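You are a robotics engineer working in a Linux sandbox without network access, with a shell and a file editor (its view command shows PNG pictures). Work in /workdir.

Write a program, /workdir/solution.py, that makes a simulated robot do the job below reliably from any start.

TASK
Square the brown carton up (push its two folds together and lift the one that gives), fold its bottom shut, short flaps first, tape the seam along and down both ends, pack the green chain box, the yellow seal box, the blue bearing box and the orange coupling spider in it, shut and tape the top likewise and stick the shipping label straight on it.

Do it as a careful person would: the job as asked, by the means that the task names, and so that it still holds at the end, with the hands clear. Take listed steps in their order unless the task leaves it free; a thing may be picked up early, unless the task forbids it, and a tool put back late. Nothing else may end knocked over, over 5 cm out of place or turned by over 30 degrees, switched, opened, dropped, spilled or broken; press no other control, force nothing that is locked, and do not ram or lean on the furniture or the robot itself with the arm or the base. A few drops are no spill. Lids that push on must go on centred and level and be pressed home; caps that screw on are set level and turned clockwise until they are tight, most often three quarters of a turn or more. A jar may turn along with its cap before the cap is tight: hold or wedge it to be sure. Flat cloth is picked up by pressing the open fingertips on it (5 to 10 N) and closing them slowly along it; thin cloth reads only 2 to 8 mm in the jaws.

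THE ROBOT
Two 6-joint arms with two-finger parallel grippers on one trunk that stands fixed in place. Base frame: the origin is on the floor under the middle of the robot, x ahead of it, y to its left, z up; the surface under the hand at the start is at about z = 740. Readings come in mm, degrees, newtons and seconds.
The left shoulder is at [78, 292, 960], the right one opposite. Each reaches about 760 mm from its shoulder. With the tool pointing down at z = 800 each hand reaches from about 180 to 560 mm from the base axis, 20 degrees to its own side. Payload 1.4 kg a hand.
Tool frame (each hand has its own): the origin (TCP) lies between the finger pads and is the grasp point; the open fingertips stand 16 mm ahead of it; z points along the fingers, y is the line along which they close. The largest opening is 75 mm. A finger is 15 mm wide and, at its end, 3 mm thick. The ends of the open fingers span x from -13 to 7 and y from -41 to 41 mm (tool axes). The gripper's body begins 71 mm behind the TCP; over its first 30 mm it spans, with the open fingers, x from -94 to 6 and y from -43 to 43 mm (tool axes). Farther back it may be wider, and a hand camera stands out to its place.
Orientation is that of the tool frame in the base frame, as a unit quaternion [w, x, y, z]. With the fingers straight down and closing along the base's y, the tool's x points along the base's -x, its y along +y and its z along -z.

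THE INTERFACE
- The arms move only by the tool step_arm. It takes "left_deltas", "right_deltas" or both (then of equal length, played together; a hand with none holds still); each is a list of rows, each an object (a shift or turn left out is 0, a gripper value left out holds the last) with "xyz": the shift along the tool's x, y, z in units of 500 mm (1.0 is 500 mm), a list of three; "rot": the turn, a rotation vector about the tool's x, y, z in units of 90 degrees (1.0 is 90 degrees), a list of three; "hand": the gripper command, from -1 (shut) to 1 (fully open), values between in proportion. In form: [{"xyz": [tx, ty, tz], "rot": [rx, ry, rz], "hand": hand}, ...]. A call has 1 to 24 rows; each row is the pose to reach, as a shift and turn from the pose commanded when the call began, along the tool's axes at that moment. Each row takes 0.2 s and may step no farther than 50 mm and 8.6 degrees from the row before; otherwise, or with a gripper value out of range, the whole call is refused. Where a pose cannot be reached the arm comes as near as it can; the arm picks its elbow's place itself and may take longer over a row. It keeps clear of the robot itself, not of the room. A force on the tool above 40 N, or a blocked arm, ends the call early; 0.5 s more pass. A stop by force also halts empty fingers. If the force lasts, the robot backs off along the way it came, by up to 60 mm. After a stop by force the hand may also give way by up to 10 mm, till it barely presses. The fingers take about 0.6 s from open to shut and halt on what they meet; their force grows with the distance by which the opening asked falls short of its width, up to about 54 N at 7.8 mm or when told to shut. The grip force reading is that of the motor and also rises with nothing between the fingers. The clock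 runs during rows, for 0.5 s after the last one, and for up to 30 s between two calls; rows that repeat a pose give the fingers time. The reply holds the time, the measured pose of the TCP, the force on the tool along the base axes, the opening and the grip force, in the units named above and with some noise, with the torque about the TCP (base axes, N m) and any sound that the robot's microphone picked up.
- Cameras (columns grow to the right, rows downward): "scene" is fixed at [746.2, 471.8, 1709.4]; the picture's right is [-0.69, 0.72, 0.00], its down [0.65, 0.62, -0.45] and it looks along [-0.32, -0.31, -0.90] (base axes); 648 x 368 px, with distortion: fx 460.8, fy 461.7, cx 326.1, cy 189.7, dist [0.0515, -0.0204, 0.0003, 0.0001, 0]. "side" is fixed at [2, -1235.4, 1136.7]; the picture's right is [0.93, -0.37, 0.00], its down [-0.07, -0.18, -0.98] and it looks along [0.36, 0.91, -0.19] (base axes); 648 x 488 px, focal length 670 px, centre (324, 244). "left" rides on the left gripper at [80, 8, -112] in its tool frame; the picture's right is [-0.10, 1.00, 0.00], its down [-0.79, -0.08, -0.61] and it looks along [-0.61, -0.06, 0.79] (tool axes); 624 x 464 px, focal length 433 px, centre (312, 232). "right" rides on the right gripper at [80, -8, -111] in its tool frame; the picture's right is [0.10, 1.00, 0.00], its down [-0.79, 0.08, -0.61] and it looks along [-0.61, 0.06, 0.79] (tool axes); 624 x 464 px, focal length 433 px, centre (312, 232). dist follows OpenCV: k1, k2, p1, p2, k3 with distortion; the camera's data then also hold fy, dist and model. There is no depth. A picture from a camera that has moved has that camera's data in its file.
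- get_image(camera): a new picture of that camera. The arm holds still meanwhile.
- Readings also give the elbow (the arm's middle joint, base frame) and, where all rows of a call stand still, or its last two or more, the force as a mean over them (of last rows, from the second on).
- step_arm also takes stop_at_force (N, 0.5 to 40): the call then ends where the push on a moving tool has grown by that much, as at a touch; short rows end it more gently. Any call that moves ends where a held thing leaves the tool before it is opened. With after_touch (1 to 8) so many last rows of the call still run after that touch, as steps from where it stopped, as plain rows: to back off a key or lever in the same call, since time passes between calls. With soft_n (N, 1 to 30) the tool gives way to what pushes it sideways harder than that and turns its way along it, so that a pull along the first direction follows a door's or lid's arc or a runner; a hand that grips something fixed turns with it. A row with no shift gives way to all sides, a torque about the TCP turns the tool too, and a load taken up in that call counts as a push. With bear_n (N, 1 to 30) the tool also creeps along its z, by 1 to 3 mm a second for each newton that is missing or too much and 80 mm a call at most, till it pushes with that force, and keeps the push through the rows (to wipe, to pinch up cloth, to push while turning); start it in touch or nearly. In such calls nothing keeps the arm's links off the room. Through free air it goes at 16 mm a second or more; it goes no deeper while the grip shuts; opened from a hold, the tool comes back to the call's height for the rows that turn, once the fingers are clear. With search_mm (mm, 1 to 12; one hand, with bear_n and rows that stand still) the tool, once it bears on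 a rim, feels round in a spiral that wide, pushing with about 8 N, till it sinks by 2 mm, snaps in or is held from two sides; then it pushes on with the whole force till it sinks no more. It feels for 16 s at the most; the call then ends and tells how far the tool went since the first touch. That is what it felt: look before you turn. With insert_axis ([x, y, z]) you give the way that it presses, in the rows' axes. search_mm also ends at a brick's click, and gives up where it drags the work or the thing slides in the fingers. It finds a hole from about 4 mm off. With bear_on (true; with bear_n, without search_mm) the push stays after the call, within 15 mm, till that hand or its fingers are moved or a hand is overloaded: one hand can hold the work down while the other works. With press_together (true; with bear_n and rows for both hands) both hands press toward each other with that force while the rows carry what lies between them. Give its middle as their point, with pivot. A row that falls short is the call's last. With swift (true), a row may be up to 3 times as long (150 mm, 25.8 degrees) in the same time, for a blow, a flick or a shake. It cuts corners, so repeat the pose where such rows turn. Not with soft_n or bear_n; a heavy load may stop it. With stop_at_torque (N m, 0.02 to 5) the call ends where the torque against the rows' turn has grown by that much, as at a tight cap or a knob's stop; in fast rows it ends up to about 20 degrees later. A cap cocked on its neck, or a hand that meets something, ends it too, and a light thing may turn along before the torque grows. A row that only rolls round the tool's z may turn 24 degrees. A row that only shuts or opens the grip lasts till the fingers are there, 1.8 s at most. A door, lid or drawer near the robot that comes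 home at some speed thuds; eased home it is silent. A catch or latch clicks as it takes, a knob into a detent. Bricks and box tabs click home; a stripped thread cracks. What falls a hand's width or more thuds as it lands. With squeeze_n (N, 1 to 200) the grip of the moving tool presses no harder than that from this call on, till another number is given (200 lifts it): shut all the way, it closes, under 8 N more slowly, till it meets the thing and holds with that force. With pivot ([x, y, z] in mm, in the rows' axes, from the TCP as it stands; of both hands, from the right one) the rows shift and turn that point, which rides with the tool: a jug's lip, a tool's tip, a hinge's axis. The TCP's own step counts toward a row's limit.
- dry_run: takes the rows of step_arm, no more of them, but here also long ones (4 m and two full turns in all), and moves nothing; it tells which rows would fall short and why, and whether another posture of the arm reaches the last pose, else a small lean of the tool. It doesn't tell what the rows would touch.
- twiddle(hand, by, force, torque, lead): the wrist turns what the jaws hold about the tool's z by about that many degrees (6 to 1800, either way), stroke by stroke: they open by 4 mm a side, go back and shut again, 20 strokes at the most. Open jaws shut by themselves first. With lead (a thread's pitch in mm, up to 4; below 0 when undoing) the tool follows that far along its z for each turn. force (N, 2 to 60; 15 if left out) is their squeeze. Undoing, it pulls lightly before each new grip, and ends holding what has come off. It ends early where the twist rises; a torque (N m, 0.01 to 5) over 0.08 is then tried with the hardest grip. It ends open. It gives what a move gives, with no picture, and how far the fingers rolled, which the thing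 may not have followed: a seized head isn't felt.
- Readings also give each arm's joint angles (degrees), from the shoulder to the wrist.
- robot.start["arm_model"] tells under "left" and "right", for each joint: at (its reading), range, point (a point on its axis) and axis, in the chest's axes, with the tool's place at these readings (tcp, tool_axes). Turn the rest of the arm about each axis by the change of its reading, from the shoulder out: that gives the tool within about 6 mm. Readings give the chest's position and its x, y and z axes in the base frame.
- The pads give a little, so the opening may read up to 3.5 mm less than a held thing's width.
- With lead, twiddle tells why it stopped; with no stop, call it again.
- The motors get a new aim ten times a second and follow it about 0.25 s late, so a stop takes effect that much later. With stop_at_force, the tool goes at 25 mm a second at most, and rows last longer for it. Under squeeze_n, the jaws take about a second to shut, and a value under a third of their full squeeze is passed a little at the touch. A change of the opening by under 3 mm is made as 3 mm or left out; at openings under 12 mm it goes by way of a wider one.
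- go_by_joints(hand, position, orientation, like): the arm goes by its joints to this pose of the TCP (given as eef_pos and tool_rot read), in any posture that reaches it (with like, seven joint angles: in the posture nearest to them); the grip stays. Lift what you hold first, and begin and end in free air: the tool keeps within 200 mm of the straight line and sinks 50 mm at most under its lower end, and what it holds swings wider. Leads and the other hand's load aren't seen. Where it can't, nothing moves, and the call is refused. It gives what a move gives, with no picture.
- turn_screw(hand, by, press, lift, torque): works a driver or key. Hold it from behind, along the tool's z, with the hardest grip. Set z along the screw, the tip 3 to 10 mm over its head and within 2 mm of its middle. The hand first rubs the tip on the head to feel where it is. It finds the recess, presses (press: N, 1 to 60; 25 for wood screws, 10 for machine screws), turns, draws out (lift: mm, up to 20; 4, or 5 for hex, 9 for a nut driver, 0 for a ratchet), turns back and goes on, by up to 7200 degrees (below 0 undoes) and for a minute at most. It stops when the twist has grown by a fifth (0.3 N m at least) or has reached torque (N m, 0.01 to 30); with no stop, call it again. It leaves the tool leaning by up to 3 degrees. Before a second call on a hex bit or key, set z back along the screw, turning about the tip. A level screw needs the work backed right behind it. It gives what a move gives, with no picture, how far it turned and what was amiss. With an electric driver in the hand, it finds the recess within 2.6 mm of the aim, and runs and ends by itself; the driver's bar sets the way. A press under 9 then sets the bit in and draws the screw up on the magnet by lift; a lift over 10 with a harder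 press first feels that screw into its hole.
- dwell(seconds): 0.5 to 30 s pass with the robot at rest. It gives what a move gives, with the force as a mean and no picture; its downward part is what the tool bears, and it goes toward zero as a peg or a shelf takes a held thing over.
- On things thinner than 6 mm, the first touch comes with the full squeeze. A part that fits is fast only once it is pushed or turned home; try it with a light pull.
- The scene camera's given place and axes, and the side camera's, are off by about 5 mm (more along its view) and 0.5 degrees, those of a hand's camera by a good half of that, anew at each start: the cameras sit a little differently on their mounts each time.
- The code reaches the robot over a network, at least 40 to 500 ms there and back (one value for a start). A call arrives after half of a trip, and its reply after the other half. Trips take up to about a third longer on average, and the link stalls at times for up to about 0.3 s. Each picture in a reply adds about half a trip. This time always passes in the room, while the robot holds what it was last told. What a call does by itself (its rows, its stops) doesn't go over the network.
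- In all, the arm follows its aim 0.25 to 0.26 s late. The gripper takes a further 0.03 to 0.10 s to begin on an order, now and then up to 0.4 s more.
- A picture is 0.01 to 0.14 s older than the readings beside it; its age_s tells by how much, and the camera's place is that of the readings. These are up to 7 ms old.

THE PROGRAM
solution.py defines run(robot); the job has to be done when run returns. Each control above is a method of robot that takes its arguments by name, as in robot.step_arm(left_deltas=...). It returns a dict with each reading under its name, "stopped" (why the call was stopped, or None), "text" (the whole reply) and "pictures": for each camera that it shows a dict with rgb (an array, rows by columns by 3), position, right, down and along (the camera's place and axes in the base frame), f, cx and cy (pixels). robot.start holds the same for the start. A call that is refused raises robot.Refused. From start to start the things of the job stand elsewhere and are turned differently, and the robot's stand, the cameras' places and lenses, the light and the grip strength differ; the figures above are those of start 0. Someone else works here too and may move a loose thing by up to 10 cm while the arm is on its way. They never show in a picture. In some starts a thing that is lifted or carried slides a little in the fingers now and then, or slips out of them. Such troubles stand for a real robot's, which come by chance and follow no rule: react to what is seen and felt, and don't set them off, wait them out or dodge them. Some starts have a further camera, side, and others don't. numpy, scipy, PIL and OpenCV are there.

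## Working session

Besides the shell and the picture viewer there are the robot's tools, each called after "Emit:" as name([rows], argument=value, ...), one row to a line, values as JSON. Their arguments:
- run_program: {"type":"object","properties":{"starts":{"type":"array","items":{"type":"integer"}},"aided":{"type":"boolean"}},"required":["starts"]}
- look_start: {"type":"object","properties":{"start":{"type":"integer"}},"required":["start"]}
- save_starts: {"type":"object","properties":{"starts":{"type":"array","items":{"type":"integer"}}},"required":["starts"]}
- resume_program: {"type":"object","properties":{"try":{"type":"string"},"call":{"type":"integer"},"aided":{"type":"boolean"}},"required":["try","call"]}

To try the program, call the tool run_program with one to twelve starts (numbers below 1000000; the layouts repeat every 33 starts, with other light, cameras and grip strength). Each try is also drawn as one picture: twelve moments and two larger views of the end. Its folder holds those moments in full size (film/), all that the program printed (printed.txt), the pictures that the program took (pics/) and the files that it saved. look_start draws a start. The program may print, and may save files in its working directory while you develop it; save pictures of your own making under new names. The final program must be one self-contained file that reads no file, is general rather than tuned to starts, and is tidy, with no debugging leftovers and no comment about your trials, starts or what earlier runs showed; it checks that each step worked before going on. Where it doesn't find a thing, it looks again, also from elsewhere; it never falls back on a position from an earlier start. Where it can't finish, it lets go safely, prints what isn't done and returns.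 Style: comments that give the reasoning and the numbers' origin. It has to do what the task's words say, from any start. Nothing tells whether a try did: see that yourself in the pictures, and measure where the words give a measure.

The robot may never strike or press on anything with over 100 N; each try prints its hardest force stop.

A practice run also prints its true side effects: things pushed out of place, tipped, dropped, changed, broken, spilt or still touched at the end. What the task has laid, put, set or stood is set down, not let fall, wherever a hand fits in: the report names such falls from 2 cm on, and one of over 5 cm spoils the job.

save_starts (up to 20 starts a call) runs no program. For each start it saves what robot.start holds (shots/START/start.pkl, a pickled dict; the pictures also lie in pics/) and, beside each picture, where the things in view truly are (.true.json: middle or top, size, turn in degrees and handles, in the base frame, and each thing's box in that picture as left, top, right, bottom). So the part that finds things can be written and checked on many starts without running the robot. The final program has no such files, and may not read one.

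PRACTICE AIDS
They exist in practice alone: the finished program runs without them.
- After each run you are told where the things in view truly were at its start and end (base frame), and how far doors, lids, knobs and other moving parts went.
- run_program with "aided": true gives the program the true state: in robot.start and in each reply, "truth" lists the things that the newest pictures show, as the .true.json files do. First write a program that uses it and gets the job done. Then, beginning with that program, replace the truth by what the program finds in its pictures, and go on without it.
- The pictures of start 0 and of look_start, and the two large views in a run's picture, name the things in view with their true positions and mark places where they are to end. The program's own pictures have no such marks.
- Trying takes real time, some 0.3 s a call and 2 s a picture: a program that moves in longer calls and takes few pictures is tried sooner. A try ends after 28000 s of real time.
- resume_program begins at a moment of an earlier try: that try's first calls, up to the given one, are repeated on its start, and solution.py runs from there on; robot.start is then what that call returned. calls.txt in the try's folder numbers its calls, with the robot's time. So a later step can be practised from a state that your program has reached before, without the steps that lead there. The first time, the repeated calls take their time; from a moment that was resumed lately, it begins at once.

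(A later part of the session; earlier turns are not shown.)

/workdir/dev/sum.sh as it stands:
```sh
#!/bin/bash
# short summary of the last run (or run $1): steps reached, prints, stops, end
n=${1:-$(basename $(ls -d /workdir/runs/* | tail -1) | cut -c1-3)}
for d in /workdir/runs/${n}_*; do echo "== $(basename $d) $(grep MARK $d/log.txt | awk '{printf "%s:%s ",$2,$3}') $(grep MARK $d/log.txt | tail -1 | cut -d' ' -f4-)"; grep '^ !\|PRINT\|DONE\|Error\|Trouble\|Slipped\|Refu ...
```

Emit:
run_program(starts=[33,34,39,52,55,56,58,59,61,63,64,65])

```text
start 33: the program ran to its end; ended at 1576 s after 766 calls; force stops 0; side effects: none; picture: runs/076_start33/film.png
truly, at the start (base frame, mm): brown carton middle [435.0, 64.0, 742.0], turned -67.0 degrees; green chain box middle [623.0, 223.0, 752.0], turned 82.0 degrees; brown carton inside top [394.0, 46.0, 818.0], turned -67.0 degrees; yellow seal box middle [391.0, 442.0, 755.0], turned -177.0 degrees; blue bearing box middle [383.0, 312.0, 750.0], turned 55.0 degrees; orange coupling spider middle [488.0, 451.0, 749.0], turned -32.0 degrees; shipping label middle [554.0, -435.0, 815.0], turned -97.0 degrees; brown carton front bottom flap middle [353.0, 29.0, 742.0], turned to 0.0 degrees (shut 90.0, open 0.0); brown carton left bottom flap middle [345.0, 58.0, 748.0], turned to 0.0 degrees (shut 90.0, open 0.0); brown carton back bottom flap middle [412.0, -109.0, 751.0], turned to 0.0 degrees (shut 90.0, open 0.0); brown carton right bottom flap middle [428.0, -135.0, 744.0], turned to -0.0 degrees (shut 90.0, open 0.0); brown carton left wall middle [423.0, 91.0, 748.0], turned to 2.0 degrees (shut 90.0, open 0.0); brown carton back wall middle [494.0, -74.0, 751.0], turned to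 178.0 degrees (shut 90.0, open 0.0); brown carton left top flap middle [501.0, 125.0, 748.0], turned to 0.0 degrees (shut 90.0, open 0.0); brown carton front top flap middle [516.0, 99.0, 742.0], turned to 0.0 degrees (shut 90.0, open 0.0); brown carton back top flap middle [575.0, -39.0, 751.0], turned to 0.0 degrees (shut 90.0, open 0.0)
truly, at the end (base frame, mm): brown carton middle [391.0, 83.0, 792.0], turned 37.0 degrees; green chain box middle [451.0, -23.0, 759.0], turned -145.0 degrees; brown carton inside top [437.0, 22.0, 748.0], turned 37.0 degrees; yellow seal box middle [423.0, 35.0, 762.0], turned -146.0 degrees; blue bearing box middle [422.0, 38.0, 787.0], turned -54.0 degrees; orange coupling spider middle [427.0, 36.0, 806.0], turned 98.0 degrees; shipping label middle [462.0, 5.0, 845.0], turned -52.0 degrees
truly, parts that move: brown carton front bottom flap turns from 90 (shut) to 0 (open) degrees: 0 at the start, -0.3 to 90.4 on the way, 90 at the end; brown carton left bottom flap turns from 90 (shut) to 0 (open) degrees: 0 at the start, 0 to 163.3 on the way, 89.7 at the end; brown carton back bottom flap turns from 90 (shut) to 0 (open) degrees: 0 at the start, 0 to 90.4 on the way, 90 at the end; brown carton right bottom flap turns from 90 (shut) to 0 (open) degrees: -0 at the start, -0 to 166.2 on the way, 89.7 at the end; brown carton left wall turns from 90 (shut) to 0 (open) degrees: 2 at the start, 2 to 135 on the way, 88.4 at the end; brown carton back wall turns from 90 (shut) to 0 (open) degrees: 178 at the start, 45 to 178 on the way, 91.6 at the end; brown carton left top flap turns from 90 (shut) to 0 (open) degrees: 0 at the start, 0 to 155.2 on the way, 90 at the end; brown carton front top flap turns from 90 (shut)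 to 0 (open) degrees: 0 at the start, 0 to 90.3 on the way, 90.1 at the end

start 34: the program ran to its end; ended at 1844 s after 749 calls; force stops 0; side effects: none; picture: runs/076_start34/film.png
truly, at the start (base frame, mm): brown carton middle [352.0, 144.0, 742.0], turned -84.0 degrees; green chain box middle [525.0, 297.0, 752.0], turned -163.0 degrees; brown carton inside top [307.0, 140.0, 818.0], turned -84.0 degrees; yellow seal box middle [315.0, 507.0, 755.0], turned 119.0 degrees; blue bearing box middle [373.0, 340.0, 750.0], turned 1.0 degrees; orange coupling spider middle [498.0, 421.0, 749.0], turned 128.0 degrees; shipping label middle [388.0, -412.0, 815.0], turned -95.0 degrees; brown carton back bottom flap middle [278.0, -14.0, 751.0], turned to 0.0 degrees (shut 90.0, open 0.0); brown carton right bottom flap middle [285.0, -43.0, 744.0], turned to -0.0 degrees (shut 90.0, open 0.0); brown carton back wall middle [366.0, -5.0, 751.0], turned to 178.0 degrees (shut 90.0, open 0.0); brown carton front bottom flap middle [263.0, 136.0, 742.0], turned to 0.0 degrees (shut 90.0, open 0.0); brown carton right wall middle [369.0, -35.0, 744.0], turned to 2.0 degrees (shut 90.0, open 0.0); brown carton left bottom flap middle [264.0, 166.0, 748.0], turned to 0.0 degrees (shut 90.0, open 0.0); brown carton left wall middle [349.0, 174.0, 748.0], turned to 2.0 degrees (shut 90.0, open 0.0); brown carton back top flap middle [455.0, 4.0, 751.0], turned to 0.0 degrees (shut 90.0, open 0.0); brown carton right top flap middle [454.0, -27.0, 744.0], turned to -0.0 degrees (shut 90.0, open 0.0)
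truly, at the end (base frame, mm): brown carton middle [379.0, 77.0, 792.0], turned 37.0 degrees; green chain box middle [441.0, -28.0, 758.0], turned 39.0 degrees; brown carton inside top [425.0, 15.0, 748.0], turned 37.0 degrees; yellow seal box middle [414.0, 32.0, 762.0], turned 35.0 degrees; blue bearing box middle [416.0, 32.0, 787.0], turned -54.0 degrees; orange coupling spider middle [415.0, 32.0, 806.0], turned 38.0 degrees; shipping label middle [439.0, -9.0, 845.0], turned -53.0 degrees
truly, parts that move: brown carton back bottom flap turns from 90 (shut) to 0 (open) degrees: 0 at the start, 0 to 90.3 on the way, 90 at the end; brown carton right bottom flap turns from 90 (shut) to 0 (open) degrees: -0 at the start, -0 to 155.5 on the way, 89.7 at the end; brown carton back wall turns from 90 (shut) to 0 (open) degrees: 178 at the start, 45 to 178 on the way, 92.5 at the end; brown carton front bottom flap turns from 90 (shut) to 0 (open) degrees: 0 at the start, -0.1 to 90.3 on the way, 90 at the end; brown carton right wall turns from 90 (shut) to 0 (open) degrees: 2 at the start, 2 to 135 on the way, 87.5 at the end; brown carton left bottom flap turns from 90 (shut) to 0 (open) degrees: 0 at the start, 0 to 157.3 on the way, 89.7 at the end; brown carton left wall turns from 90 (shut) to 0 (open) degrees: 2 at the start, 2 to 135 on the way, 87.5 at the end; brown carton back top flap turns from 90 (shut) to 0 (open) degrees: 0 at the start, -4.3 to 90.3 on the way, 90.3 at the end

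start 39: the program ran to its end; ended at 1194 s after 549 calls; force stops 0; side effects: none; picture: runs/076_start39/film.png
truly, at the start (base frame, mm): brown carton middle [449.0, 0.0, 742.0], turned -79.0 degrees; green chain box middle [682.0, 382.0, 752.0], turned 78.0 degrees; brown carton inside top [405.0, -8.0, 818.0], turned -79.0 degrees; yellow seal box middle [485.0, 348.0, 755.0], turned 56.0 degrees; blue bearing box middle [550.0, 192.0, 750.0], turned 45.0 degrees; orange coupling spider middle [705.0, 32.0, 749.0], turned -58.0 degrees; shipping label middle [562.0, -485.0, 815.0], turned -84.0 degrees; brown carton front bottom flap middle [362.0, -17.0, 742.0], turned to 0.0 degrees (shut 90.0, open 0.0); brown carton left bottom flap middle [360.0, 14.0, 748.0], turned to 0.0 degrees (shut 90.0, open 0.0); brown carton back bottom flap middle [390.0, -164.0, 751.0], turned to 0.0 degrees (shut 90.0, open 0.0); brown carton right bottom flap middle [400.0, -193.0, 744.0], turned to -0.0 degrees (shut 90.0, open 0.0); brown carton left wall middle [443.0, 29.0, 748.0], turned to 2.0 degrees (shut 90.0, open 0.0); brown carton back wall middle [477.0, -147.0, 751.0], turned to 178.0 degrees (shut 90.0, open 0.0); brown carton right wall middle [483.0, -177.0, 744.0], turned to 2.0 degrees (shut 90.0, open 0.0); brown carton left top flap middle [527.0, 45.0, 748.0], turned to 0.0 degrees (shut 90.0, open 0.0); brown carton front top flap middle [536.0, 17.0, 742.0], turned to 0.0 degrees (shut 90.0, open 0.0)
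truly, at the end (base frame, mm): brown carton middle [502.0, -33.0, 792.0], turned -136.0 degrees; green chain box middle [429.0, 63.0, 759.0], turned 41.0 degrees; brown carton inside top [449.0, 22.0, 748.0], turned -136.0 degrees; yellow seal box middle [465.0, 12.0, 762.0], turned 41.0 degrees; blue bearing box middle [462.0, 9.0, 787.0], turned -139.0 degrees; orange coupling spider middle [705.0, 32.0, 749.0], turned -58.0 degrees; shipping label middle [562.0, -485.0, 815.0], turned -84.0 degrees; brown carton left top flap middle [524.0, 95.0, 877.0], turned to 0.0 degrees (shut 90.0, open 0.0); brown carton left wall middle [524.0, 95.0, 792.0], turned to 88.6 degrees (shut 90.0, open 0.0); brown carton front top flap middle [502.0, -33.0, 881.0], turned to 1.2 degrees (shut 90.0, open 0.0); brown carton left bottom flap middle [497.0, 68.0, 746.0], turned to 89.9 degrees (shut 90.0, open 0.0); brown carton back top flap middle [392.0, 75.0, 881.0], turned to -0.9 degrees (shut 90.0, open 0.0); brown carton front bottom flap middle [476.0, -6.0, 742.0], turned to 90.2 degrees (shut 90.0, open 0.0); brown carton back wall middle [392.0, 75.0, 792.0], turned to 91.4 degrees (shut 90.0, open 0.0); brown carton back bottom flap middle [419.0, 47.0, 742.0], turned to 90.2 degrees (shut 90.0, open 0.0); brown carton right top flap middle [371.0, -53.0, 877.0], turned to 1.3 degrees (shut 90.0, open 0.0)
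truly, parts that move: brown carton front bottom flap turns from 90 (shut) to 0 (open) degrees: 0 at the start, -0.1 to 90.3 on the way, 90.2 at the end; brown carton left bottom flap turns from 90 (shut) to 0 (open) degrees: 0 at the start, 0 to 156.6 on the way, 89.9 at the end; brown carton back bottom flap turns from 90 (shut) to 0 (open) degrees: 0 at the start, 0 to 90.3 on the way, 90.2 at the end; brown carton right bottom flap turns from 90 (shut) to 0 (open) degrees: -0 at the start, -0 to 160.7 on the way, 89.9 at the end; brown carton left wall turns from 90 (shut) to 0 (open) degrees: 2 at the start, 2 to 135 on the way, 88.6 at the end; brown carton back wall turns from 90 (shut) to 0 (open) degrees: 178 at the start, 45 to 178 on the way, 91.4 at the end; brown carton right wall turns from 90 (shut) to 0 (open) degrees: 2 at the start, 2 to 135 on the way, 88.6 at the end; brown carton left top flap turns from 90 (shut) to 0 (open) degrees: 0 at the start, 0 to 0 on the way, 0 at the end
Trying again: the left hand cannot reach [683. 366. 822.].
Trying again: the orange coupling spider is out of reach.

start 52: the program ran to its end; ended at 1678 s after 808 calls; force stops 0; side effects: none; picture: runs/076_start52/film.png
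truly, at the start (base frame, mm): brown carton middle [366.0, 37.0, 742.0], turned -62.0 degrees; green chain box middle [566.0, 346.0, 752.0], turned -85.0 degrees; brown carton inside top [326.0, 16.0, 818.0], turned -62.0 degrees; yellow seal box middle [468.0, 233.0, 755.0], turned -166.0 degrees; blue bearing box middle [409.0, 332.0, 750.0], turned -170.0 degrees; orange coupling spider middle [351.0, 451.0, 749.0], turned 21.0 degrees; shipping label middle [371.0, -446.0, 815.0], turned -63.0 degrees; brown carton left bottom flap middle [277.0, 23.0, 748.0], turned to 0.0 degrees (shut 90.0, open 0.0); brown carton front bottom flap middle [287.0, -5.0, 742.0], turned to 0.0 degrees (shut 90.0, open 0.0); brown carton back bottom flap middle [359.0, -137.0, 751.0], turned to 0.0 degrees (shut 90.0, open 0.0); brown carton left wall middle [351.0, 63.0, 748.0], turned to 2.0 degrees (shut 90.0, open 0.0); brown carton right bottom flap middle [376.0, -162.0, 744.0], turned to -0.0 degrees (shut 90.0, open 0.0); brown carton back wall middle [437.0, -95.0, 751.0], turned to 178.0 degrees (shut 90.0, open 0.0); brown carton left top flap middle [426.0, 104.0, 748.0], turned to 0.0 degrees (shut 90.0, open 0.0); brown carton front top flap middle [444.0, 79.0, 742.0], turned to 0.0 degrees (shut 90.0, open 0.0); brown carton back top flap middle [515.0, -53.0, 751.0], turned to 0.0 degrees (shut 90.0, open 0.0)
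truly, at the end (base frame, mm): brown carton middle [386.0, 77.0, 792.0], turned 36.0 degrees; green chain box middle [446.0, -28.0, 758.0], turned 39.0 degrees; brown carton inside top [431.0, 15.0, 748.0], turned 36.0 degrees; yellow seal box middle [418.0, 28.0, 762.0], turned -148.0 degrees; blue bearing box middle [422.0, 32.0, 787.0], turned 34.0 degrees; orange coupling spider middle [422.0, 30.0, 806.0], turned -85.0 degrees; shipping label middle [448.0, -2.0, 845.0], turned -52.0 degrees
truly, parts that move: brown carton left bottom flap turns from 90 (shut) to 0 (open) degrees: 0 at the start, 0 to 166.3 on the way, 89.7 at the end; brown carton front bottom flap turns from 90 (shut) to 0 (open) degrees: 0 at the start, -0.1 to 90.4 on the way, 90 at the end; brown carton back bottom flap turns from 90 (shut) to 0 (open) degrees: 0 at the start, 0 to 90.3 on the way, 90 at the end; brown carton left wall turns from 90 (shut) to 0 (open) degrees: 2 at the start, 2 to 135 on the way, 87.4 at the end; brown carton right bottom flap turns from 90 (shut) to 0 (open) degrees: -0 at the start, -0 to 166.3 on the way, 89.7 at the end; brown carton back wall turns from 90 (shut) to 0 (open) degrees: 178 at the start, 45 to 178 on the way, 92.6 at the end; brown carton left top flap turns from 90 (shut) to 0 (open) degrees: 0 at the start, 0 to 164.7 on the way, 91.3 at the end; brown carton front top flap turns from 90 (shut) to 0 (open) degrees: 0 at the start, 0 to 90.3 on the way, 90.3 at the end

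start 55: the program ran to its end; ended at 1600 s after 779 calls; force stops 1, the hardest at 62 N; side effects: none; picture: runs/076_start55/film.png
truly, at the start (base frame, mm): brown carton middle [320.0, 69.0, 742.0], turned -85.0 degrees; green chain box middle [379.0, 255.0, 752.0], turned 178.0 degrees; brown carton inside top [275.0, 65.0, 818.0], turned -85.0 degrees; yellow seal box middle [531.0, 221.0, 755.0], turned 146.0 degrees; blue bearing box middle [270.0, 237.0, 750.0], turned 59.0 degrees; orange coupling spider middle [338.0, 388.0, 749.0], turned 88.0 degrees; shipping label middle [404.0, -489.0, 815.0], turned -79.0 degrees; brown carton back bottom flap middle [244.0, -88.0, 751.0], turned to 0.0 degrees (shut 90.0, open 0.0); brown carton back wall middle [333.0, -80.0, 751.0], turned to 178.0 degrees (shut 90.0, open 0.0); brown carton right bottom flap middle [251.0, -118.0, 744.0], turned to -0.0 degrees (shut 90.0, open 0.0); brown carton right wall middle [335.0, -111.0, 744.0], turned to 2.0 degrees (shut 90.0, open 0.0); brown carton left wall middle [317.0, 99.0, 748.0], turned to 2.0 degrees (shut 90.0, open 0.0); brown carton front bottom flap middle [231.0, 61.0, 742.0], turned to 0.0 degrees (shut 90.0, open 0.0); brown carton left top flap middle [401.0, 106.0, 748.0], turned to 0.0 degrees (shut 90.0, open 0.0); brown carton left bottom flap middle [232.0, 92.0, 748.0], turned to 0.0 degrees (shut 90.0, open 0.0); brown carton back top flap middle [421.0, -73.0, 751.0], turned to 0.0 degrees (shut 90.0, open 0.0)
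truly, at the end (base frame, mm): brown carton middle [387.0, 81.0, 792.0], turned 36.0 degrees; green chain box middle [442.0, -23.0, 758.0], turned 34.0 degrees; brown carton inside top [432.0, 19.0, 748.0], turned 36.0 degrees; yellow seal box middle [418.0, 34.0, 762.0], turned 32.0 degrees; blue bearing box middle [419.0, 37.0, 787.0], turned -55.0 degrees; orange coupling spider middle [422.0, 34.0, 806.0], turned -144.0 degrees; shipping label middle [454.0, -1.0, 845.0], turned -54.0 degrees
truly, parts that move: brown carton back bottom flap turns from 90 (shut) to 0 (open) degrees: 0 at the start, 0 to 90.4 on the way, 90 at the end; brown carton back wall turns from 90 (shut) to 0 (open) degrees: 178 at the start, 45 to 178 on the way, 92.5 at the end; brown carton right bottom flap turns from 90 (shut) to 0 (open) degrees: -0 at the start, -0 to 163.9 on the way, 89.7 at the end; brown carton right wall turns from 90 (shut) to 0 (open) degrees: 2 at the start, 2 to 135 on the way, 87.5 at the end; brown carton left wall turns from 90 (shut) to 0 (open) degrees: 2 at the start, 2 to 135 on the way, 87.5 at the end; brown carton front bottom flap turns from 90 (shut) to 0 (open) degrees: 0 at the start, -0.1 to 90.4 on the way, 90 at the end; brown carton left top flap turns from 90 (shut) to 0 (open) degrees: 0 at the start, 0 to 152.6 on the way, 90 at the end; brown carton left bottom flap turns from 90 (shut) to 0 (open) degrees: 0 at the start, 0 to 164.3 on the way, 89.7 at the end

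start 56: the program ran to its end; ended at 1649 s after 742 calls; force stops 0; side effects: none; picture: runs/076_start56/film.png
truly, at the start (base frame, mm): brown carton middle [346.0, 75.0, 742.0], turned -87.0 degrees; green chain box middle [442.0, 482.0, 752.0], turned 159.0 degrees; brown carton inside top [301.0, 72.0, 818.0], turned -87.0 degrees; yellow seal box middle [414.0, 312.0, 755.0], turned 7.0 degrees; blue bearing box middle [589.0, 173.0, 750.0], turned -46.0 degrees; orange coupling spider middle [380.0, 231.0, 749.0], turned -106.0 degrees; shipping label middle [550.0, -463.0, 815.0], turned -73.0 degrees; brown carton back bottom flap middle [266.0, -80.0, 751.0], turned to 0.0 degrees (shut 90.0, open 0.0); brown carton front bottom flap middle [257.0, 70.0, 742.0], turned to 0.0 degrees (shut 90.0, open 0.0); brown carton back wall middle [355.0, -75.0, 751.0], turned to 178.0 degrees (shut 90.0, open 0.0); brown carton left bottom flap middle [259.0, 100.0, 748.0], turned to 0.0 degrees (shut 90.0, open 0.0); brown carton left wall middle [344.0, 105.0, 748.0], turned to 2.0 degrees (shut 90.0, open 0.0); brown carton right wall middle [356.0, -105.0, 744.0], turned to 2.0 degrees (shut 90.0, open 0.0); brown carton back top flap middle [443.0, -70.0, 751.0], turned to 0.0 degrees (shut 90.0, open 0.0); brown carton front top flap middle [435.0, 80.0, 742.0], turned to 0.0 degrees (shut 90.0, open 0.0); brown carton left top flap middle [429.0, 110.0, 748.0], turned to 0.0 degrees (shut 90.0, open 0.0)
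truly, at the end (base frame, mm): brown carton middle [382.0, 80.0, 792.0], turned 36.0 degrees; green chain box middle [437.0, -25.0, 759.0], turned -148.0 degrees; brown carton inside top [427.0, 18.0, 748.0], turned 36.0 degrees; yellow seal box middle [413.0, 31.0, 762.0], turned -148.0 degrees; blue bearing box middle [418.0, 35.0, 787.0], turned -55.0 degrees; orange coupling spider middle [416.0, 33.0, 806.0], turned 156.0 degrees; shipping label middle [449.0, -1.0, 845.0], turned -54.0 degrees
truly, parts that move: brown carton back bottom flap turns from 90 (shut) to 0 (open) degrees: 0 at the start, 0 to 90.3 on the way, 90 at the end; brown carton front bottom flap turns from 90 (shut) to 0 (open) degrees: 0 at the start, -0.4 to 90.3 on the way, 90 at the end; brown carton back wall turns from 90 (shut) to 0 (open) degrees: 178 at the start, 45 to 178 on the way, 92.1 at the end; brown carton left bottom flap turns from 90 (shut) to 0 (open) degrees: 0 at the start, 0 to 157.6 on the way, 89.7 at the end; brown carton left wall turns from 90 (shut) to 0 (open) degrees: 2 at the start, 2 to 135 on the way, 87.9 at the end; brown carton right wall turns from 90 (shut) to 0 (open) degrees: 2 at the start, 2 to 135 on the way, 87.9 at the end; brown carton back top flap turns from 90 (shut) to 0 (open) degrees: 0 at the start, -4.8 to 90.3 on the way, 90.3 at the end; brown carton front top flap turns from 90 (shut) to 0 (open) degrees: 0 at the start, -0.1 to 90.3 on the way, 90 at the end

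start 58: the program ran to its end; ended at 2067 s after 868 calls; force stops 0; side effects: none; picture: runs/076_start58/film.png
truly, at the start (base frame, mm): brown carton middle [387.0, 274.0, 742.0], turned -102.0 degrees; green chain box middle [564.0, 461.0, 752.0], turned 124.0 degrees; brown carton inside top [344.0, 283.0, 818.0], turned -102.0 degrees; yellow seal box middle [366.0, 612.0, 755.0], turned 51.0 degrees; blue bearing box middle [461.0, 445.0, 750.0], turned 101.0 degrees; orange coupling spider middle [559.0, 177.0, 749.0], turned -105.0 degrees; shipping label middle [513.0, -371.0, 815.0], turned -74.0 degrees; label feeder middle [538.0, -364.0, 777.0], turned -74.0 degrees; red tape gun middle [459.0, -193.0, 769.0], turned -3.0 degrees; brown carton left bottom flap middle [310.0, 321.0, 748.0], turned to 0.0 degrees (shut 90.0, open 0.0); brown carton front bottom flap middle [300.0, 293.0, 742.0], turned to 0.0 degrees (shut 90.0, open 0.0); brown carton left wall middle [393.0, 304.0, 748.0], turned to 2.0 degrees (shut 90.0, open 0.0)
truly, at the end (base frame, mm): brown carton middle [381.0, 76.0, 792.0], turned 36.0 degrees; green chain box middle [435.0, -25.0, 759.0], turned -146.0 degrees; brown carton inside top [426.0, 14.0, 748.0], turned 36.0 degrees; yellow seal box middle [406.0, 30.0, 762.0], turned 32.0 degrees; blue bearing box middle [414.0, 33.0, 787.0], turned -145.0 degrees; orange coupling spider middle [416.0, 35.0, 806.0], turned 98.0 degrees; shipping label middle [448.0, -2.0, 845.0], turned -55.0 degrees
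truly, parts that move: brown carton left bottom flap turns from 90 (shut) to 0 (open) degrees: 0 at the start, 0 to 153.9 on the way, 89.7 at the end; brown carton front bottom flap turns from 90 (shut) to 0 (open) degrees: 0 at the start, 0 to 90.3 on the way, 90 at the end; brown carton left wall turns from 90 (shut) to 0 (open) degrees: 2 at the start, 2 to 135 on the way, 87.6 at the end; brown carton left top flap turns from 90 (shut) to 0 (open) degrees: 0 at the start, 0 to 156.5 on the way, 90 at the end; brown carton front top flap turns from 90 (shut) to 0 (open) degrees: 0 at the start, 0 to 90.3 on the way, 90.1 at the end; brown carton back top flap turns from 90 (shut) to 0 (open) degrees: 0 at the start, -2.1 to 90.3 on the way, 90.3 at the end; brown carton back wall turns from 90 (shut) to 0 (open) degrees: 178 at the start, 45 to 178 on the way, 92.4 at the end; brown carton right top flap turns from 90 (shut) to 0 (open) degrees: -0 at the start, -0 to 154.4 on the way, 90 at the end

start 59: the program ran to its end; ended at 1655 s after 783 calls; force stops 0; side effects: none; picture: runs/076_start59/film.png
truly, at the start (base frame, mm): brown carton middle [415.0, 20.0, 742.0], turned -90.0 degrees; green chain box middle [406.0, 324.0, 752.0], turned 163.0 degrees; brown carton inside top [370.0, 20.0, 818.0], turned -90.0 degrees; yellow seal box middle [289.0, 394.0, 755.0], turned 91.0 degrees; blue bearing box middle [429.0, 186.0, 750.0], turned -111.0 degrees; orange coupling spider middle [524.0, 292.0, 749.0], turned 117.0 degrees; shipping label middle [560.0, -469.0, 815.0], turned -97.0 degrees; brown carton back bottom flap middle [326.0, -130.0, 751.0], turned to 0.0 degrees (shut 90.0, open 0.0); brown carton right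 bottom flap middle [330.0, -160.0, 744.0], turned to -0.0 degrees (shut 90.0, open 0.0); brown carton front bottom flap middle [326.0, 20.0, 742.0], turned to 0.0 degrees (shut 90.0, open 0.0); brown carton left bottom flap middle [330.0, 50.0, 748.0], turned to 0.0 degrees (shut 90.0, open 0.0); brown carton back wall middle [415.0, -130.0, 751.0], turned to 178.0 degrees (shut 90.0, open 0.0); brown carton right wall middle [415.0, -160.0, 744.0], turned to 2.0 degrees (shut 90.0, open 0.0); brown carton left wall middle [415.0, 50.0, 748.0], turned to 2.0 degrees (shut 90.0, open 0.0); brown carton back top flap middle [504.0, -130.0, 751.0], turned to 0.0 degrees (shut 90.0, open 0.0); brown carton front top flap middle [504.0, 20.0, 742.0], turned to 0.0 degrees (shut 90.0, open 0.0)
truly, at the end (base frame, mm): brown carton middle [383.0, 78.0, 792.0], turned 37.0 degrees; green chain box middle [442.0, -27.0, 759.0], turned -147.0 degrees; brown carton inside top [429.0, 16.0, 748.0], turned 37.0 degrees; yellow seal box middle [414.0, 29.0, 762.0], turned -146.0 degrees; blue bearing box middle [418.0, 29.0, 787.0], turned 126.0 degrees; orange coupling spider middle [418.0, 31.0, 806.0], turned -87.0 degrees; shipping label middle [451.0, 0.0, 845.0], turned -54.0 degrees
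truly, parts that move: brown carton back bottom flap turns from 90 (shut) to 0 (open) degrees: 0 at the start, 0 to 90.3 on the way, 90 at the end; brown carton right bottom flap turns from 90 (shut) to 0 (open) degrees: -0 at the start, -0 to 155.2 on the way, 89.7 at the end; brown carton front bottom flap turns from 90 (shut) to 0 (open) degrees: 0 at the start, -0.2 to 90.3 on the way, 90 at the end; brown carton left bottom flap turns from 90 (shut) to 0 (open) degrees: 0 at the start, 0 to 156.4 on the way, 89.7 at the end; brown carton back wall turns from 90 (shut) to 0 (open) degrees: 178 at the start, 45 to 178 on the way, 91.7 at the end; brown carton right wall turns from 90 (shut) to 0 (open) degrees: 2 at the start, 2 to 135 on the way, 88.3 at the end; brown carton left wall turns from 90 (shut) to 0 (open) degrees: 2 at the start, 2 to 135 on the way, 88.3 at the end; brown carton back top flap turns from 90 (shut) to 0 (open) degrees: 0 at the start, -1.9 to 90.3 on the way, 90.3 at the end

start 61: the program ran to its end; ended at 1812 s after 798 calls; force stops 0; side effects: none; picture: runs/076_start61/film.png
truly, at the start (base frame, mm): brown carton middle [465.0, 70.0, 742.0], turned -90.0 degrees; green chain box middle [634.0, 242.0, 752.0], turned -18.0 degrees; brown carton inside top [420.0, 70.0, 818.0], turned -90.0 degrees; yellow seal box middle [341.0, 367.0, 755.0], turned -91.0 degrees; blue bearing box middle [571.0, 432.0, 750.0], turned -80.0 degrees; orange coupling spider middle [423.0, 349.0, 749.0], turned 116.0 degrees; shipping label middle [545.0, -420.0, 815.0], turned -90.0 degrees; brown carton back bottom flap middle [376.0, -80.0, 751.0], turned to 0.0 degrees (shut 90.0, open 0.0); brown carton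 right bottom flap middle [380.0, -110.0, 744.0], turned to -0.0 degrees (shut 90.0, open 0.0); brown carton left bottom flap middle [380.0, 100.0, 748.0], turned to 0.0 degrees (shut 90.0, open 0.0); brown carton front bottom flap middle [376.0, 70.0, 742.0], turned to 0.0 degrees (shut 90.0, open 0.0); brown carton back wall middle [465.0, -80.0, 751.0], turned to 178.0 degrees (shut 90.0, open 0.0); brown carton left wall middle [465.0, 100.0, 748.0], turned to 2.0 degrees (shut 90.0, open 0.0); brown carton left top flap middle [550.0, 100.0, 748.0], turned to 0.0 degrees (shut 90.0, open 0.0); brown carton back top flap middle [554.0, -80.0, 751.0], turned to 0.0 degrees (shut 90.0, open 0.0); brown carton front top flap middle [554.0, 70.0, 742.0], turned to 0.0 degrees (shut 90.0, open 0.0)
truly, at the end (base frame, mm): brown carton middle [384.0, 74.0, 792.0], turned 37.0 degrees; green chain box middle [443.0, -25.0, 759.0], turned -147.0 degrees; brown carton inside top [430.0, 13.0, 748.0], turned 37.0 degrees; yellow seal box middle [414.0, 30.0, 762.0], turned 33.0 degrees; blue bearing box middle [418.0, 28.0, 787.0], turned 35.0 degrees; orange coupling spider middle [417.0, 28.0, 806.0], turned -23.0 degrees; shipping label middle [460.0, -3.0, 845.0], turned -52.0 degrees
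truly, parts that move: brown carton back bottom flap turns from 90 (shut) to 0 (open) degrees: 0 at the start, 0 to 90.4 on the way, 90 at the end; brown carton right bottom flap turns from 90 (shut) to 0 (open) degrees: -0 at the start, -0 to 161.5 on the way, 89.7 at the end; brown carton left bottom flap turns from 90 (shut) to 0 (open) degrees: 0 at the start, 0 to 163.2 on the way, 89.7 at the end; brown carton front bottom flap turns from 90 (shut) to 0 (open) degrees: 0 at the start, -0.3 to 90.4 on the way, 90 at the end; brown carton back wall turns from 90 (shut) to 0 (open) degrees: 178 at the start, 45 to 178 on the way, 92.6 at the end; brown carton left wall turns from 90 (shut) to 0 (open) degrees: 2 at the start, 2 to 135 on the way, 87.4 at the end; brown carton left top flap turns from 90 (shut) to 0 (open) degrees: 0 at the start, 0 to 161.3 on the way, 90.2 at the end; brown carton back top flap turns from 90 (shut) to 0 (open) degrees: 0 at the start, -1.9 to 90.4 on the way, 90.3 at the end

start 63: the program ran to its end; ended at 1970 s after 783 calls; force stops 0; side effects: none; picture: runs/076_start63/film.png
truly, at the start (base frame, mm): brown carton middle [465.0, 20.0, 742.0], turned -90.0 degrees; green chain box middle [513.0, 227.0, 752.0], turned -104.0 degrees; brown carton inside top [420.0, 20.0, 818.0], turned -90.0 degrees; yellow seal box middle [628.0, 191.0, 755.0], turned 156.0 degrees; blue bearing box middle [444.0, 428.0, 750.0], turned -65.0 degrees; orange coupling spider middle [335.0, 396.0, 749.0], turned 5.0 degrees; shipping label middle [545.0, -470.0, 815.0], turned -90.0 degrees; brown carton back bottom flap middle [376.0, -130.0, 751.0], turned to 0.0 degrees (shut 90.0, open 0.0); brown carton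 right bottom flap middle [380.0, -160.0, 744.0], turned to -0.0 degrees (shut 90.0, open 0.0); brown carton front bottom flap middle [376.0, 20.0, 742.0], turned to 0.0 degrees (shut 90.0, open 0.0); brown carton left bottom flap middle [380.0, 50.0, 748.0], turned to 0.0 degrees (shut 90.0, open 0.0); brown carton back wall middle [465.0, -130.0, 751.0], turned to 178.0 degrees (shut 90.0, open 0.0); brown carton right wall middle [465.0, -160.0, 744.0], turned to 2.0 degrees (shut 90.0, open 0.0); brown carton left wall middle [465.0, 50.0, 748.0], turned to 2.0 degrees (shut 90.0, open 0.0); brown carton back top flap middle [554.0, -130.0, 751.0], turned to 0.0 degrees (shut 90.0, open 0.0); brown carton front top flap middle [554.0, 20.0, 742.0], turned to 0.0 degrees (shut 90.0, open 0.0)
truly, at the end (base frame, mm): brown carton middle [374.0, 72.0, 792.0], turned 36.0 degrees; green chain box middle [429.0, -32.0, 758.0], turned -147.0 degrees; brown carton inside top [419.0, 10.0, 748.0], turned 36.0 degrees; yellow seal box middle [404.0, 23.0, 762.0], turned -149.0 degrees; blue bearing box middle [406.0, 24.0, 787.0], turned 34.0 degrees; orange coupling spider middle [410.0, 24.0, 806.0], turned -83.0 degrees; shipping label middle [448.0, -8.0, 845.0], turned -53.0 degrees
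truly, parts that move: brown carton back bottom flap turns from 90 (shut) to 0 (open) degrees: 0 at the start, 0 to 90.3 on the way, 90 at the end; brown carton right bottom flap turns from 90 (shut) to 0 (open) degrees: -0 at the start, -0 to 155.8 on the way, 89.7 at the end; brown carton front bottom flap turns from 90 (shut) to 0 (open) degrees: 0 at the start, -0.2 to 90.3 on the way, 90 at the end; brown carton left bottom flap turns from 90 (shut) to 0 (open) degrees: 0 at the start, 0 to 155.1 on the way, 89.7 at the end; brown carton back wall turns from 90 (shut) to 0 (open) degrees: 178 at the start, 45 to 178 on the way, 92.6 at the end; brown carton right wall turns from 90 (shut) to 0 (open) degrees: 2 at the start, 2 to 135 on the way, 87.4 at the end; brown carton left wall turns from 90 (shut) to 0 (open) degrees: 2 at the start, 2 to 135 on the way, 87.4 at the end; brown carton back top flap turns from 90 (shut) to 0 (open) degrees: 0 at the start, -1.5 to 90.4 on the way, 90.3 at the end
Trying again: the tape gun slipped out of the fingers.

start 64: the program ran to its end; ended at 1603 s after 785 calls; force stops 0; side effects: none; picture: runs/076_start64/film.png
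truly, at the start (base frame, mm): brown carton middle [459.0, 47.0, 742.0], turned -102.0 degrees; green chain box middle [460.0, 315.0, 752.0], turned -83.0 degrees; brown carton inside top [415.0, 56.0, 818.0], turned -102.0 degrees; yellow seal box middle [584.0, 368.0, 755.0], turned 66.0 degrees; blue bearing box middle [354.0, 357.0, 750.0], turned -62.0 degrees; orange coupling spider middle [578.0, 239.0, 749.0], turned -37.0 degrees; shipping label middle [463.0, -437.0, 815.0], turned -127.0 degrees; brown carton left bottom flap middle [382.0, 94.0, 748.0], turned to 0.0 degrees (shut 90.0, open 0.0); label feeder middle [483.0, -453.0, 777.0], turned -127.0 degrees; brown carton front bottom flap middle [372.0, 65.0, 742.0], turned to 0.0 degrees (shut 90.0, open 0.0); brown carton left wall middle [465.0, 76.0, 748.0], turned to 2.0 degrees (shut 90.0, open 0.0); red tape gun middle [536.0, -281.0, 769.0], turned 4.0 degrees; brown carton left top flap middle [548.0, 59.0, 748.0], turned to 0.0 degrees (shut 90.0, open 0.0); brown carton right bottom flap middle [338.0, -112.0, 744.0], turned to -0.0 degrees (shut 90.0, open 0.0); brown carton right wall middle [421.0, -129.0, 744.0], turned to 2.0 degrees (shut 90.0, open 0.0); brown carton front top flap middle [545.0, 29.0, 742.0], turned to 0.0 degrees (shut 90.0, open 0.0)
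truly, at the end (base frame, mm): brown carton middle [388.0, 82.0, 792.0], turned 36.0 degrees; green chain box middle [446.0, -22.0, 758.0], turned 38.0 degrees; brown carton inside top [434.0, 20.0, 748.0], turned 36.0 degrees; yellow seal box middle [419.0, 34.0, 762.0], turned -147.0 degrees; blue bearing box middle [424.0, 36.0, 787.0], turned 35.0 degrees; orange coupling spider middle [425.0, 35.0, 806.0], turned 156.0 degrees; shipping label middle [459.0, 2.0, 845.0], turned -53.0 degrees
truly, parts that move: brown carton left bottom flap turns from 90 (shut) to 0 (open) degrees: 0 at the start, 0 to 155.5 on the way, 89.7 at the end; brown carton front bottom flap turns from 90 (shut) to 0 (open) degrees: 0 at the start, -0.1 to 90.3 on the way, 90 at the end; brown carton left wall turns from 90 (shut) to 0 (open) degrees: 2 at the start, 2 to 135 on the way, 88.1 at the end; brown carton left top flap turns from 90 (shut) to 0 (open) degrees: 0 at the start, 0 to 165 on the way, 93.2 at the end; brown carton right bottom flap turns from 90 (shut) to 0 (open) degrees: -0 at the start, -0 to 156.8 on the way, 89.7 at the end; brown carton right wall turns from 90 (shut) to 0 (open) degrees: 2 at the start, 2 to 135 on the way, 88.1 at the end; brown carton front top flap turns from 90 (shut) to 0 (open) degrees: 0 at the start, -0.2 to 90.4 on the way, 90.3 at the end; brown carton back bottom flap turns from 90 (shut) to 0 (open) degrees: 0 at the start, 0 to 90.3 on the way, 90 at the end

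start 65: the program ran to its end; ended at 1828 s after 787 calls; force stops 0; side effects: none; picture: runs/076_start65/film.png
truly, at the start (base frame, mm): brown carton middle [410.0, 52.0, 742.0], turned -71.0 degrees; green chain box middle [481.0, 425.0, 752.0], turned -30.0 degrees; brown carton inside top [368.0, 37.0, 818.0], turned -71.0 degrees; yellow seal box middle [326.0, 355.0, 755.0], turned 171.0 degrees; blue bearing box middle [308.0, 270.0, 750.0], turned 23.0 degrees; orange coupling spider middle [408.0, 250.0, 749.0], turned -41.0 degrees; shipping label middle [385.0, -477.0, 815.0], turned -83.0 degrees; brown carton front bottom flap middle [326.0, 23.0, 742.0], turned to 0.0 degrees (shut 90.0, open 0.0); brown carton back bottom flap middle [375.0, -119.0, 751.0], turned to 0.0 degrees (shut 90.0, open 0.0); brown carton left bottom flap middle [320.0, 52.0, 748.0], turned to 0.0 degrees (shut 90.0, open 0.0); brown carton right bottom flap middle [388.0, -146.0, 744.0], turned to -0.0 degrees (shut 90.0, open 0.0); brown carton left wall middle [400.0, 80.0, 748.0], turned to 2.0 degrees (shut 90.0, open 0.0); brown carton back wall middle [459.0, -90.0, 751.0], turned to 178.0 degrees (shut 90.0, open 0.0); brown carton left top flap middle [481.0, 108.0, 748.0], turned to 0.0 degrees (shut 90.0, open 0.0); brown carton right wall middle [469.0, -119.0, 744.0], turned to 2.0 degrees (shut 90.0, open 0.0); brown carton front top flap middle [494.0, 81.0, 742.0], turned to 0.0 degrees (shut 90.0, open 0.0)
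truly, at the end (base frame, mm): brown carton middle [383.0, 80.0, 792.0], turned 37.0 degrees; green chain box middle [440.0, -24.0, 758.0], turned 38.0 degrees; brown carton inside top [428.0, 18.0, 748.0], turned 37.0 degrees; yellow seal box middle [411.0, 33.0, 762.0], turned 32.0 degrees; blue bearing box middle [415.0, 35.0, 787.0], turned -145.0 degrees; shipping label middle [455.0, 0.0, 845.0], turned -54.0 degrees
truly, parts that move: brown carton front bottom flap turns from 90 (shut) to 0 (open) degrees: 0 at the start, 0 to 90.3 on the way, 90 at the end; brown carton back bottom flap turns from 90 (shut) to 0 (open) degrees: 0 at the start, 0 to 90.3 on the way, 90 at the end; brown carton left bottom flap turns from 90 (shut) to 0 (open) degrees: 0 at the start, 0 to 156.8 on the way, 89.7 at the end; brown carton right bottom flap turns from 90 (shut) to 0 (open) degrees: -0 at the start, -0 to 160.4 on the way, 89.7 at the end; brown carton left wall turns from 90 (shut) to 0 (open) degrees: 2 at the start, 2 to 135 on the way, 88.7 at the end; brown carton back wall turns from 90 (shut) to 0 (open) degrees: 178 at the start, 45 to 178 on the way, 91.3 at the end; brown carton left top flap turns from 90 (shut) to 0 (open) degrees: 0 at the start, 0 to 163.6 on the way, 93.8 at the end; brown carton right wall turns from 90 (shut) to 0 (open) degrees: 2 at the start, 2 to 135 on the way, 88.7 at the end
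```

```bash
cd /workdir && dev/sum.sh 076 | sed 's/k[0-9]*:[0-9]* //g' | head -120
```

```text
== 076_start33  t=1567 real=3311
DONE [] 0 
== 076_start34  t=1833 real=3667
DONE [] 0 
== 076_start39 crash:549  t=1194 real=2204
PRINT Trying again: the left hand cannot reach [683. 366. 822.].
 ! 384 withdraw/shift  
PRINT Trying again: the orange coupling spider is out of reach.
 ! 517 take_stock/overview/look/go  19 (left hand): the arm was blocked; the commanded pose 
 ! 519 take_stock/overview/look/go  
 ! 521 take_stock/overview/look/go  2 (left hand): the arm was blocked; the commanded pose  
    raise Trouble(f'the 
<run_path>.Trouble: the orange coupling spider is out of reach
== 076_start52  t=1670 real=3346
 ! 446 n/pack/carry_in/set_aside/put/go  
DONE [] 0 
== 076_start55  t=1593 real=3225
 ! 141 slide_flat/slide/move  13 (right hand): F 
DONE [] 0 
== 076_start56  t=1640 real=3343
DONE [] 0 
== 076_start58  t=2057 real=3988
   bare_stretches 334 ['far end']
 ! 463 pack/carry_in/shift  
 ! 509 pack/carry_in/shift  
DONE [] 0 
== 076_start59  t=1646 real=3426
DONE [] 0 
== 076_start61  t=1803 real=3599
DONE [] 0 
== 076_start63  t=1959 real=3700
PRINT Trying again: the tape gun slipped out of the fingers.
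DONE [] 0 
== 076_start64  t=1595 real=3287
DONE [] 0 
== 076_start65  t=1819 real=3751
DONE [] 0 
```

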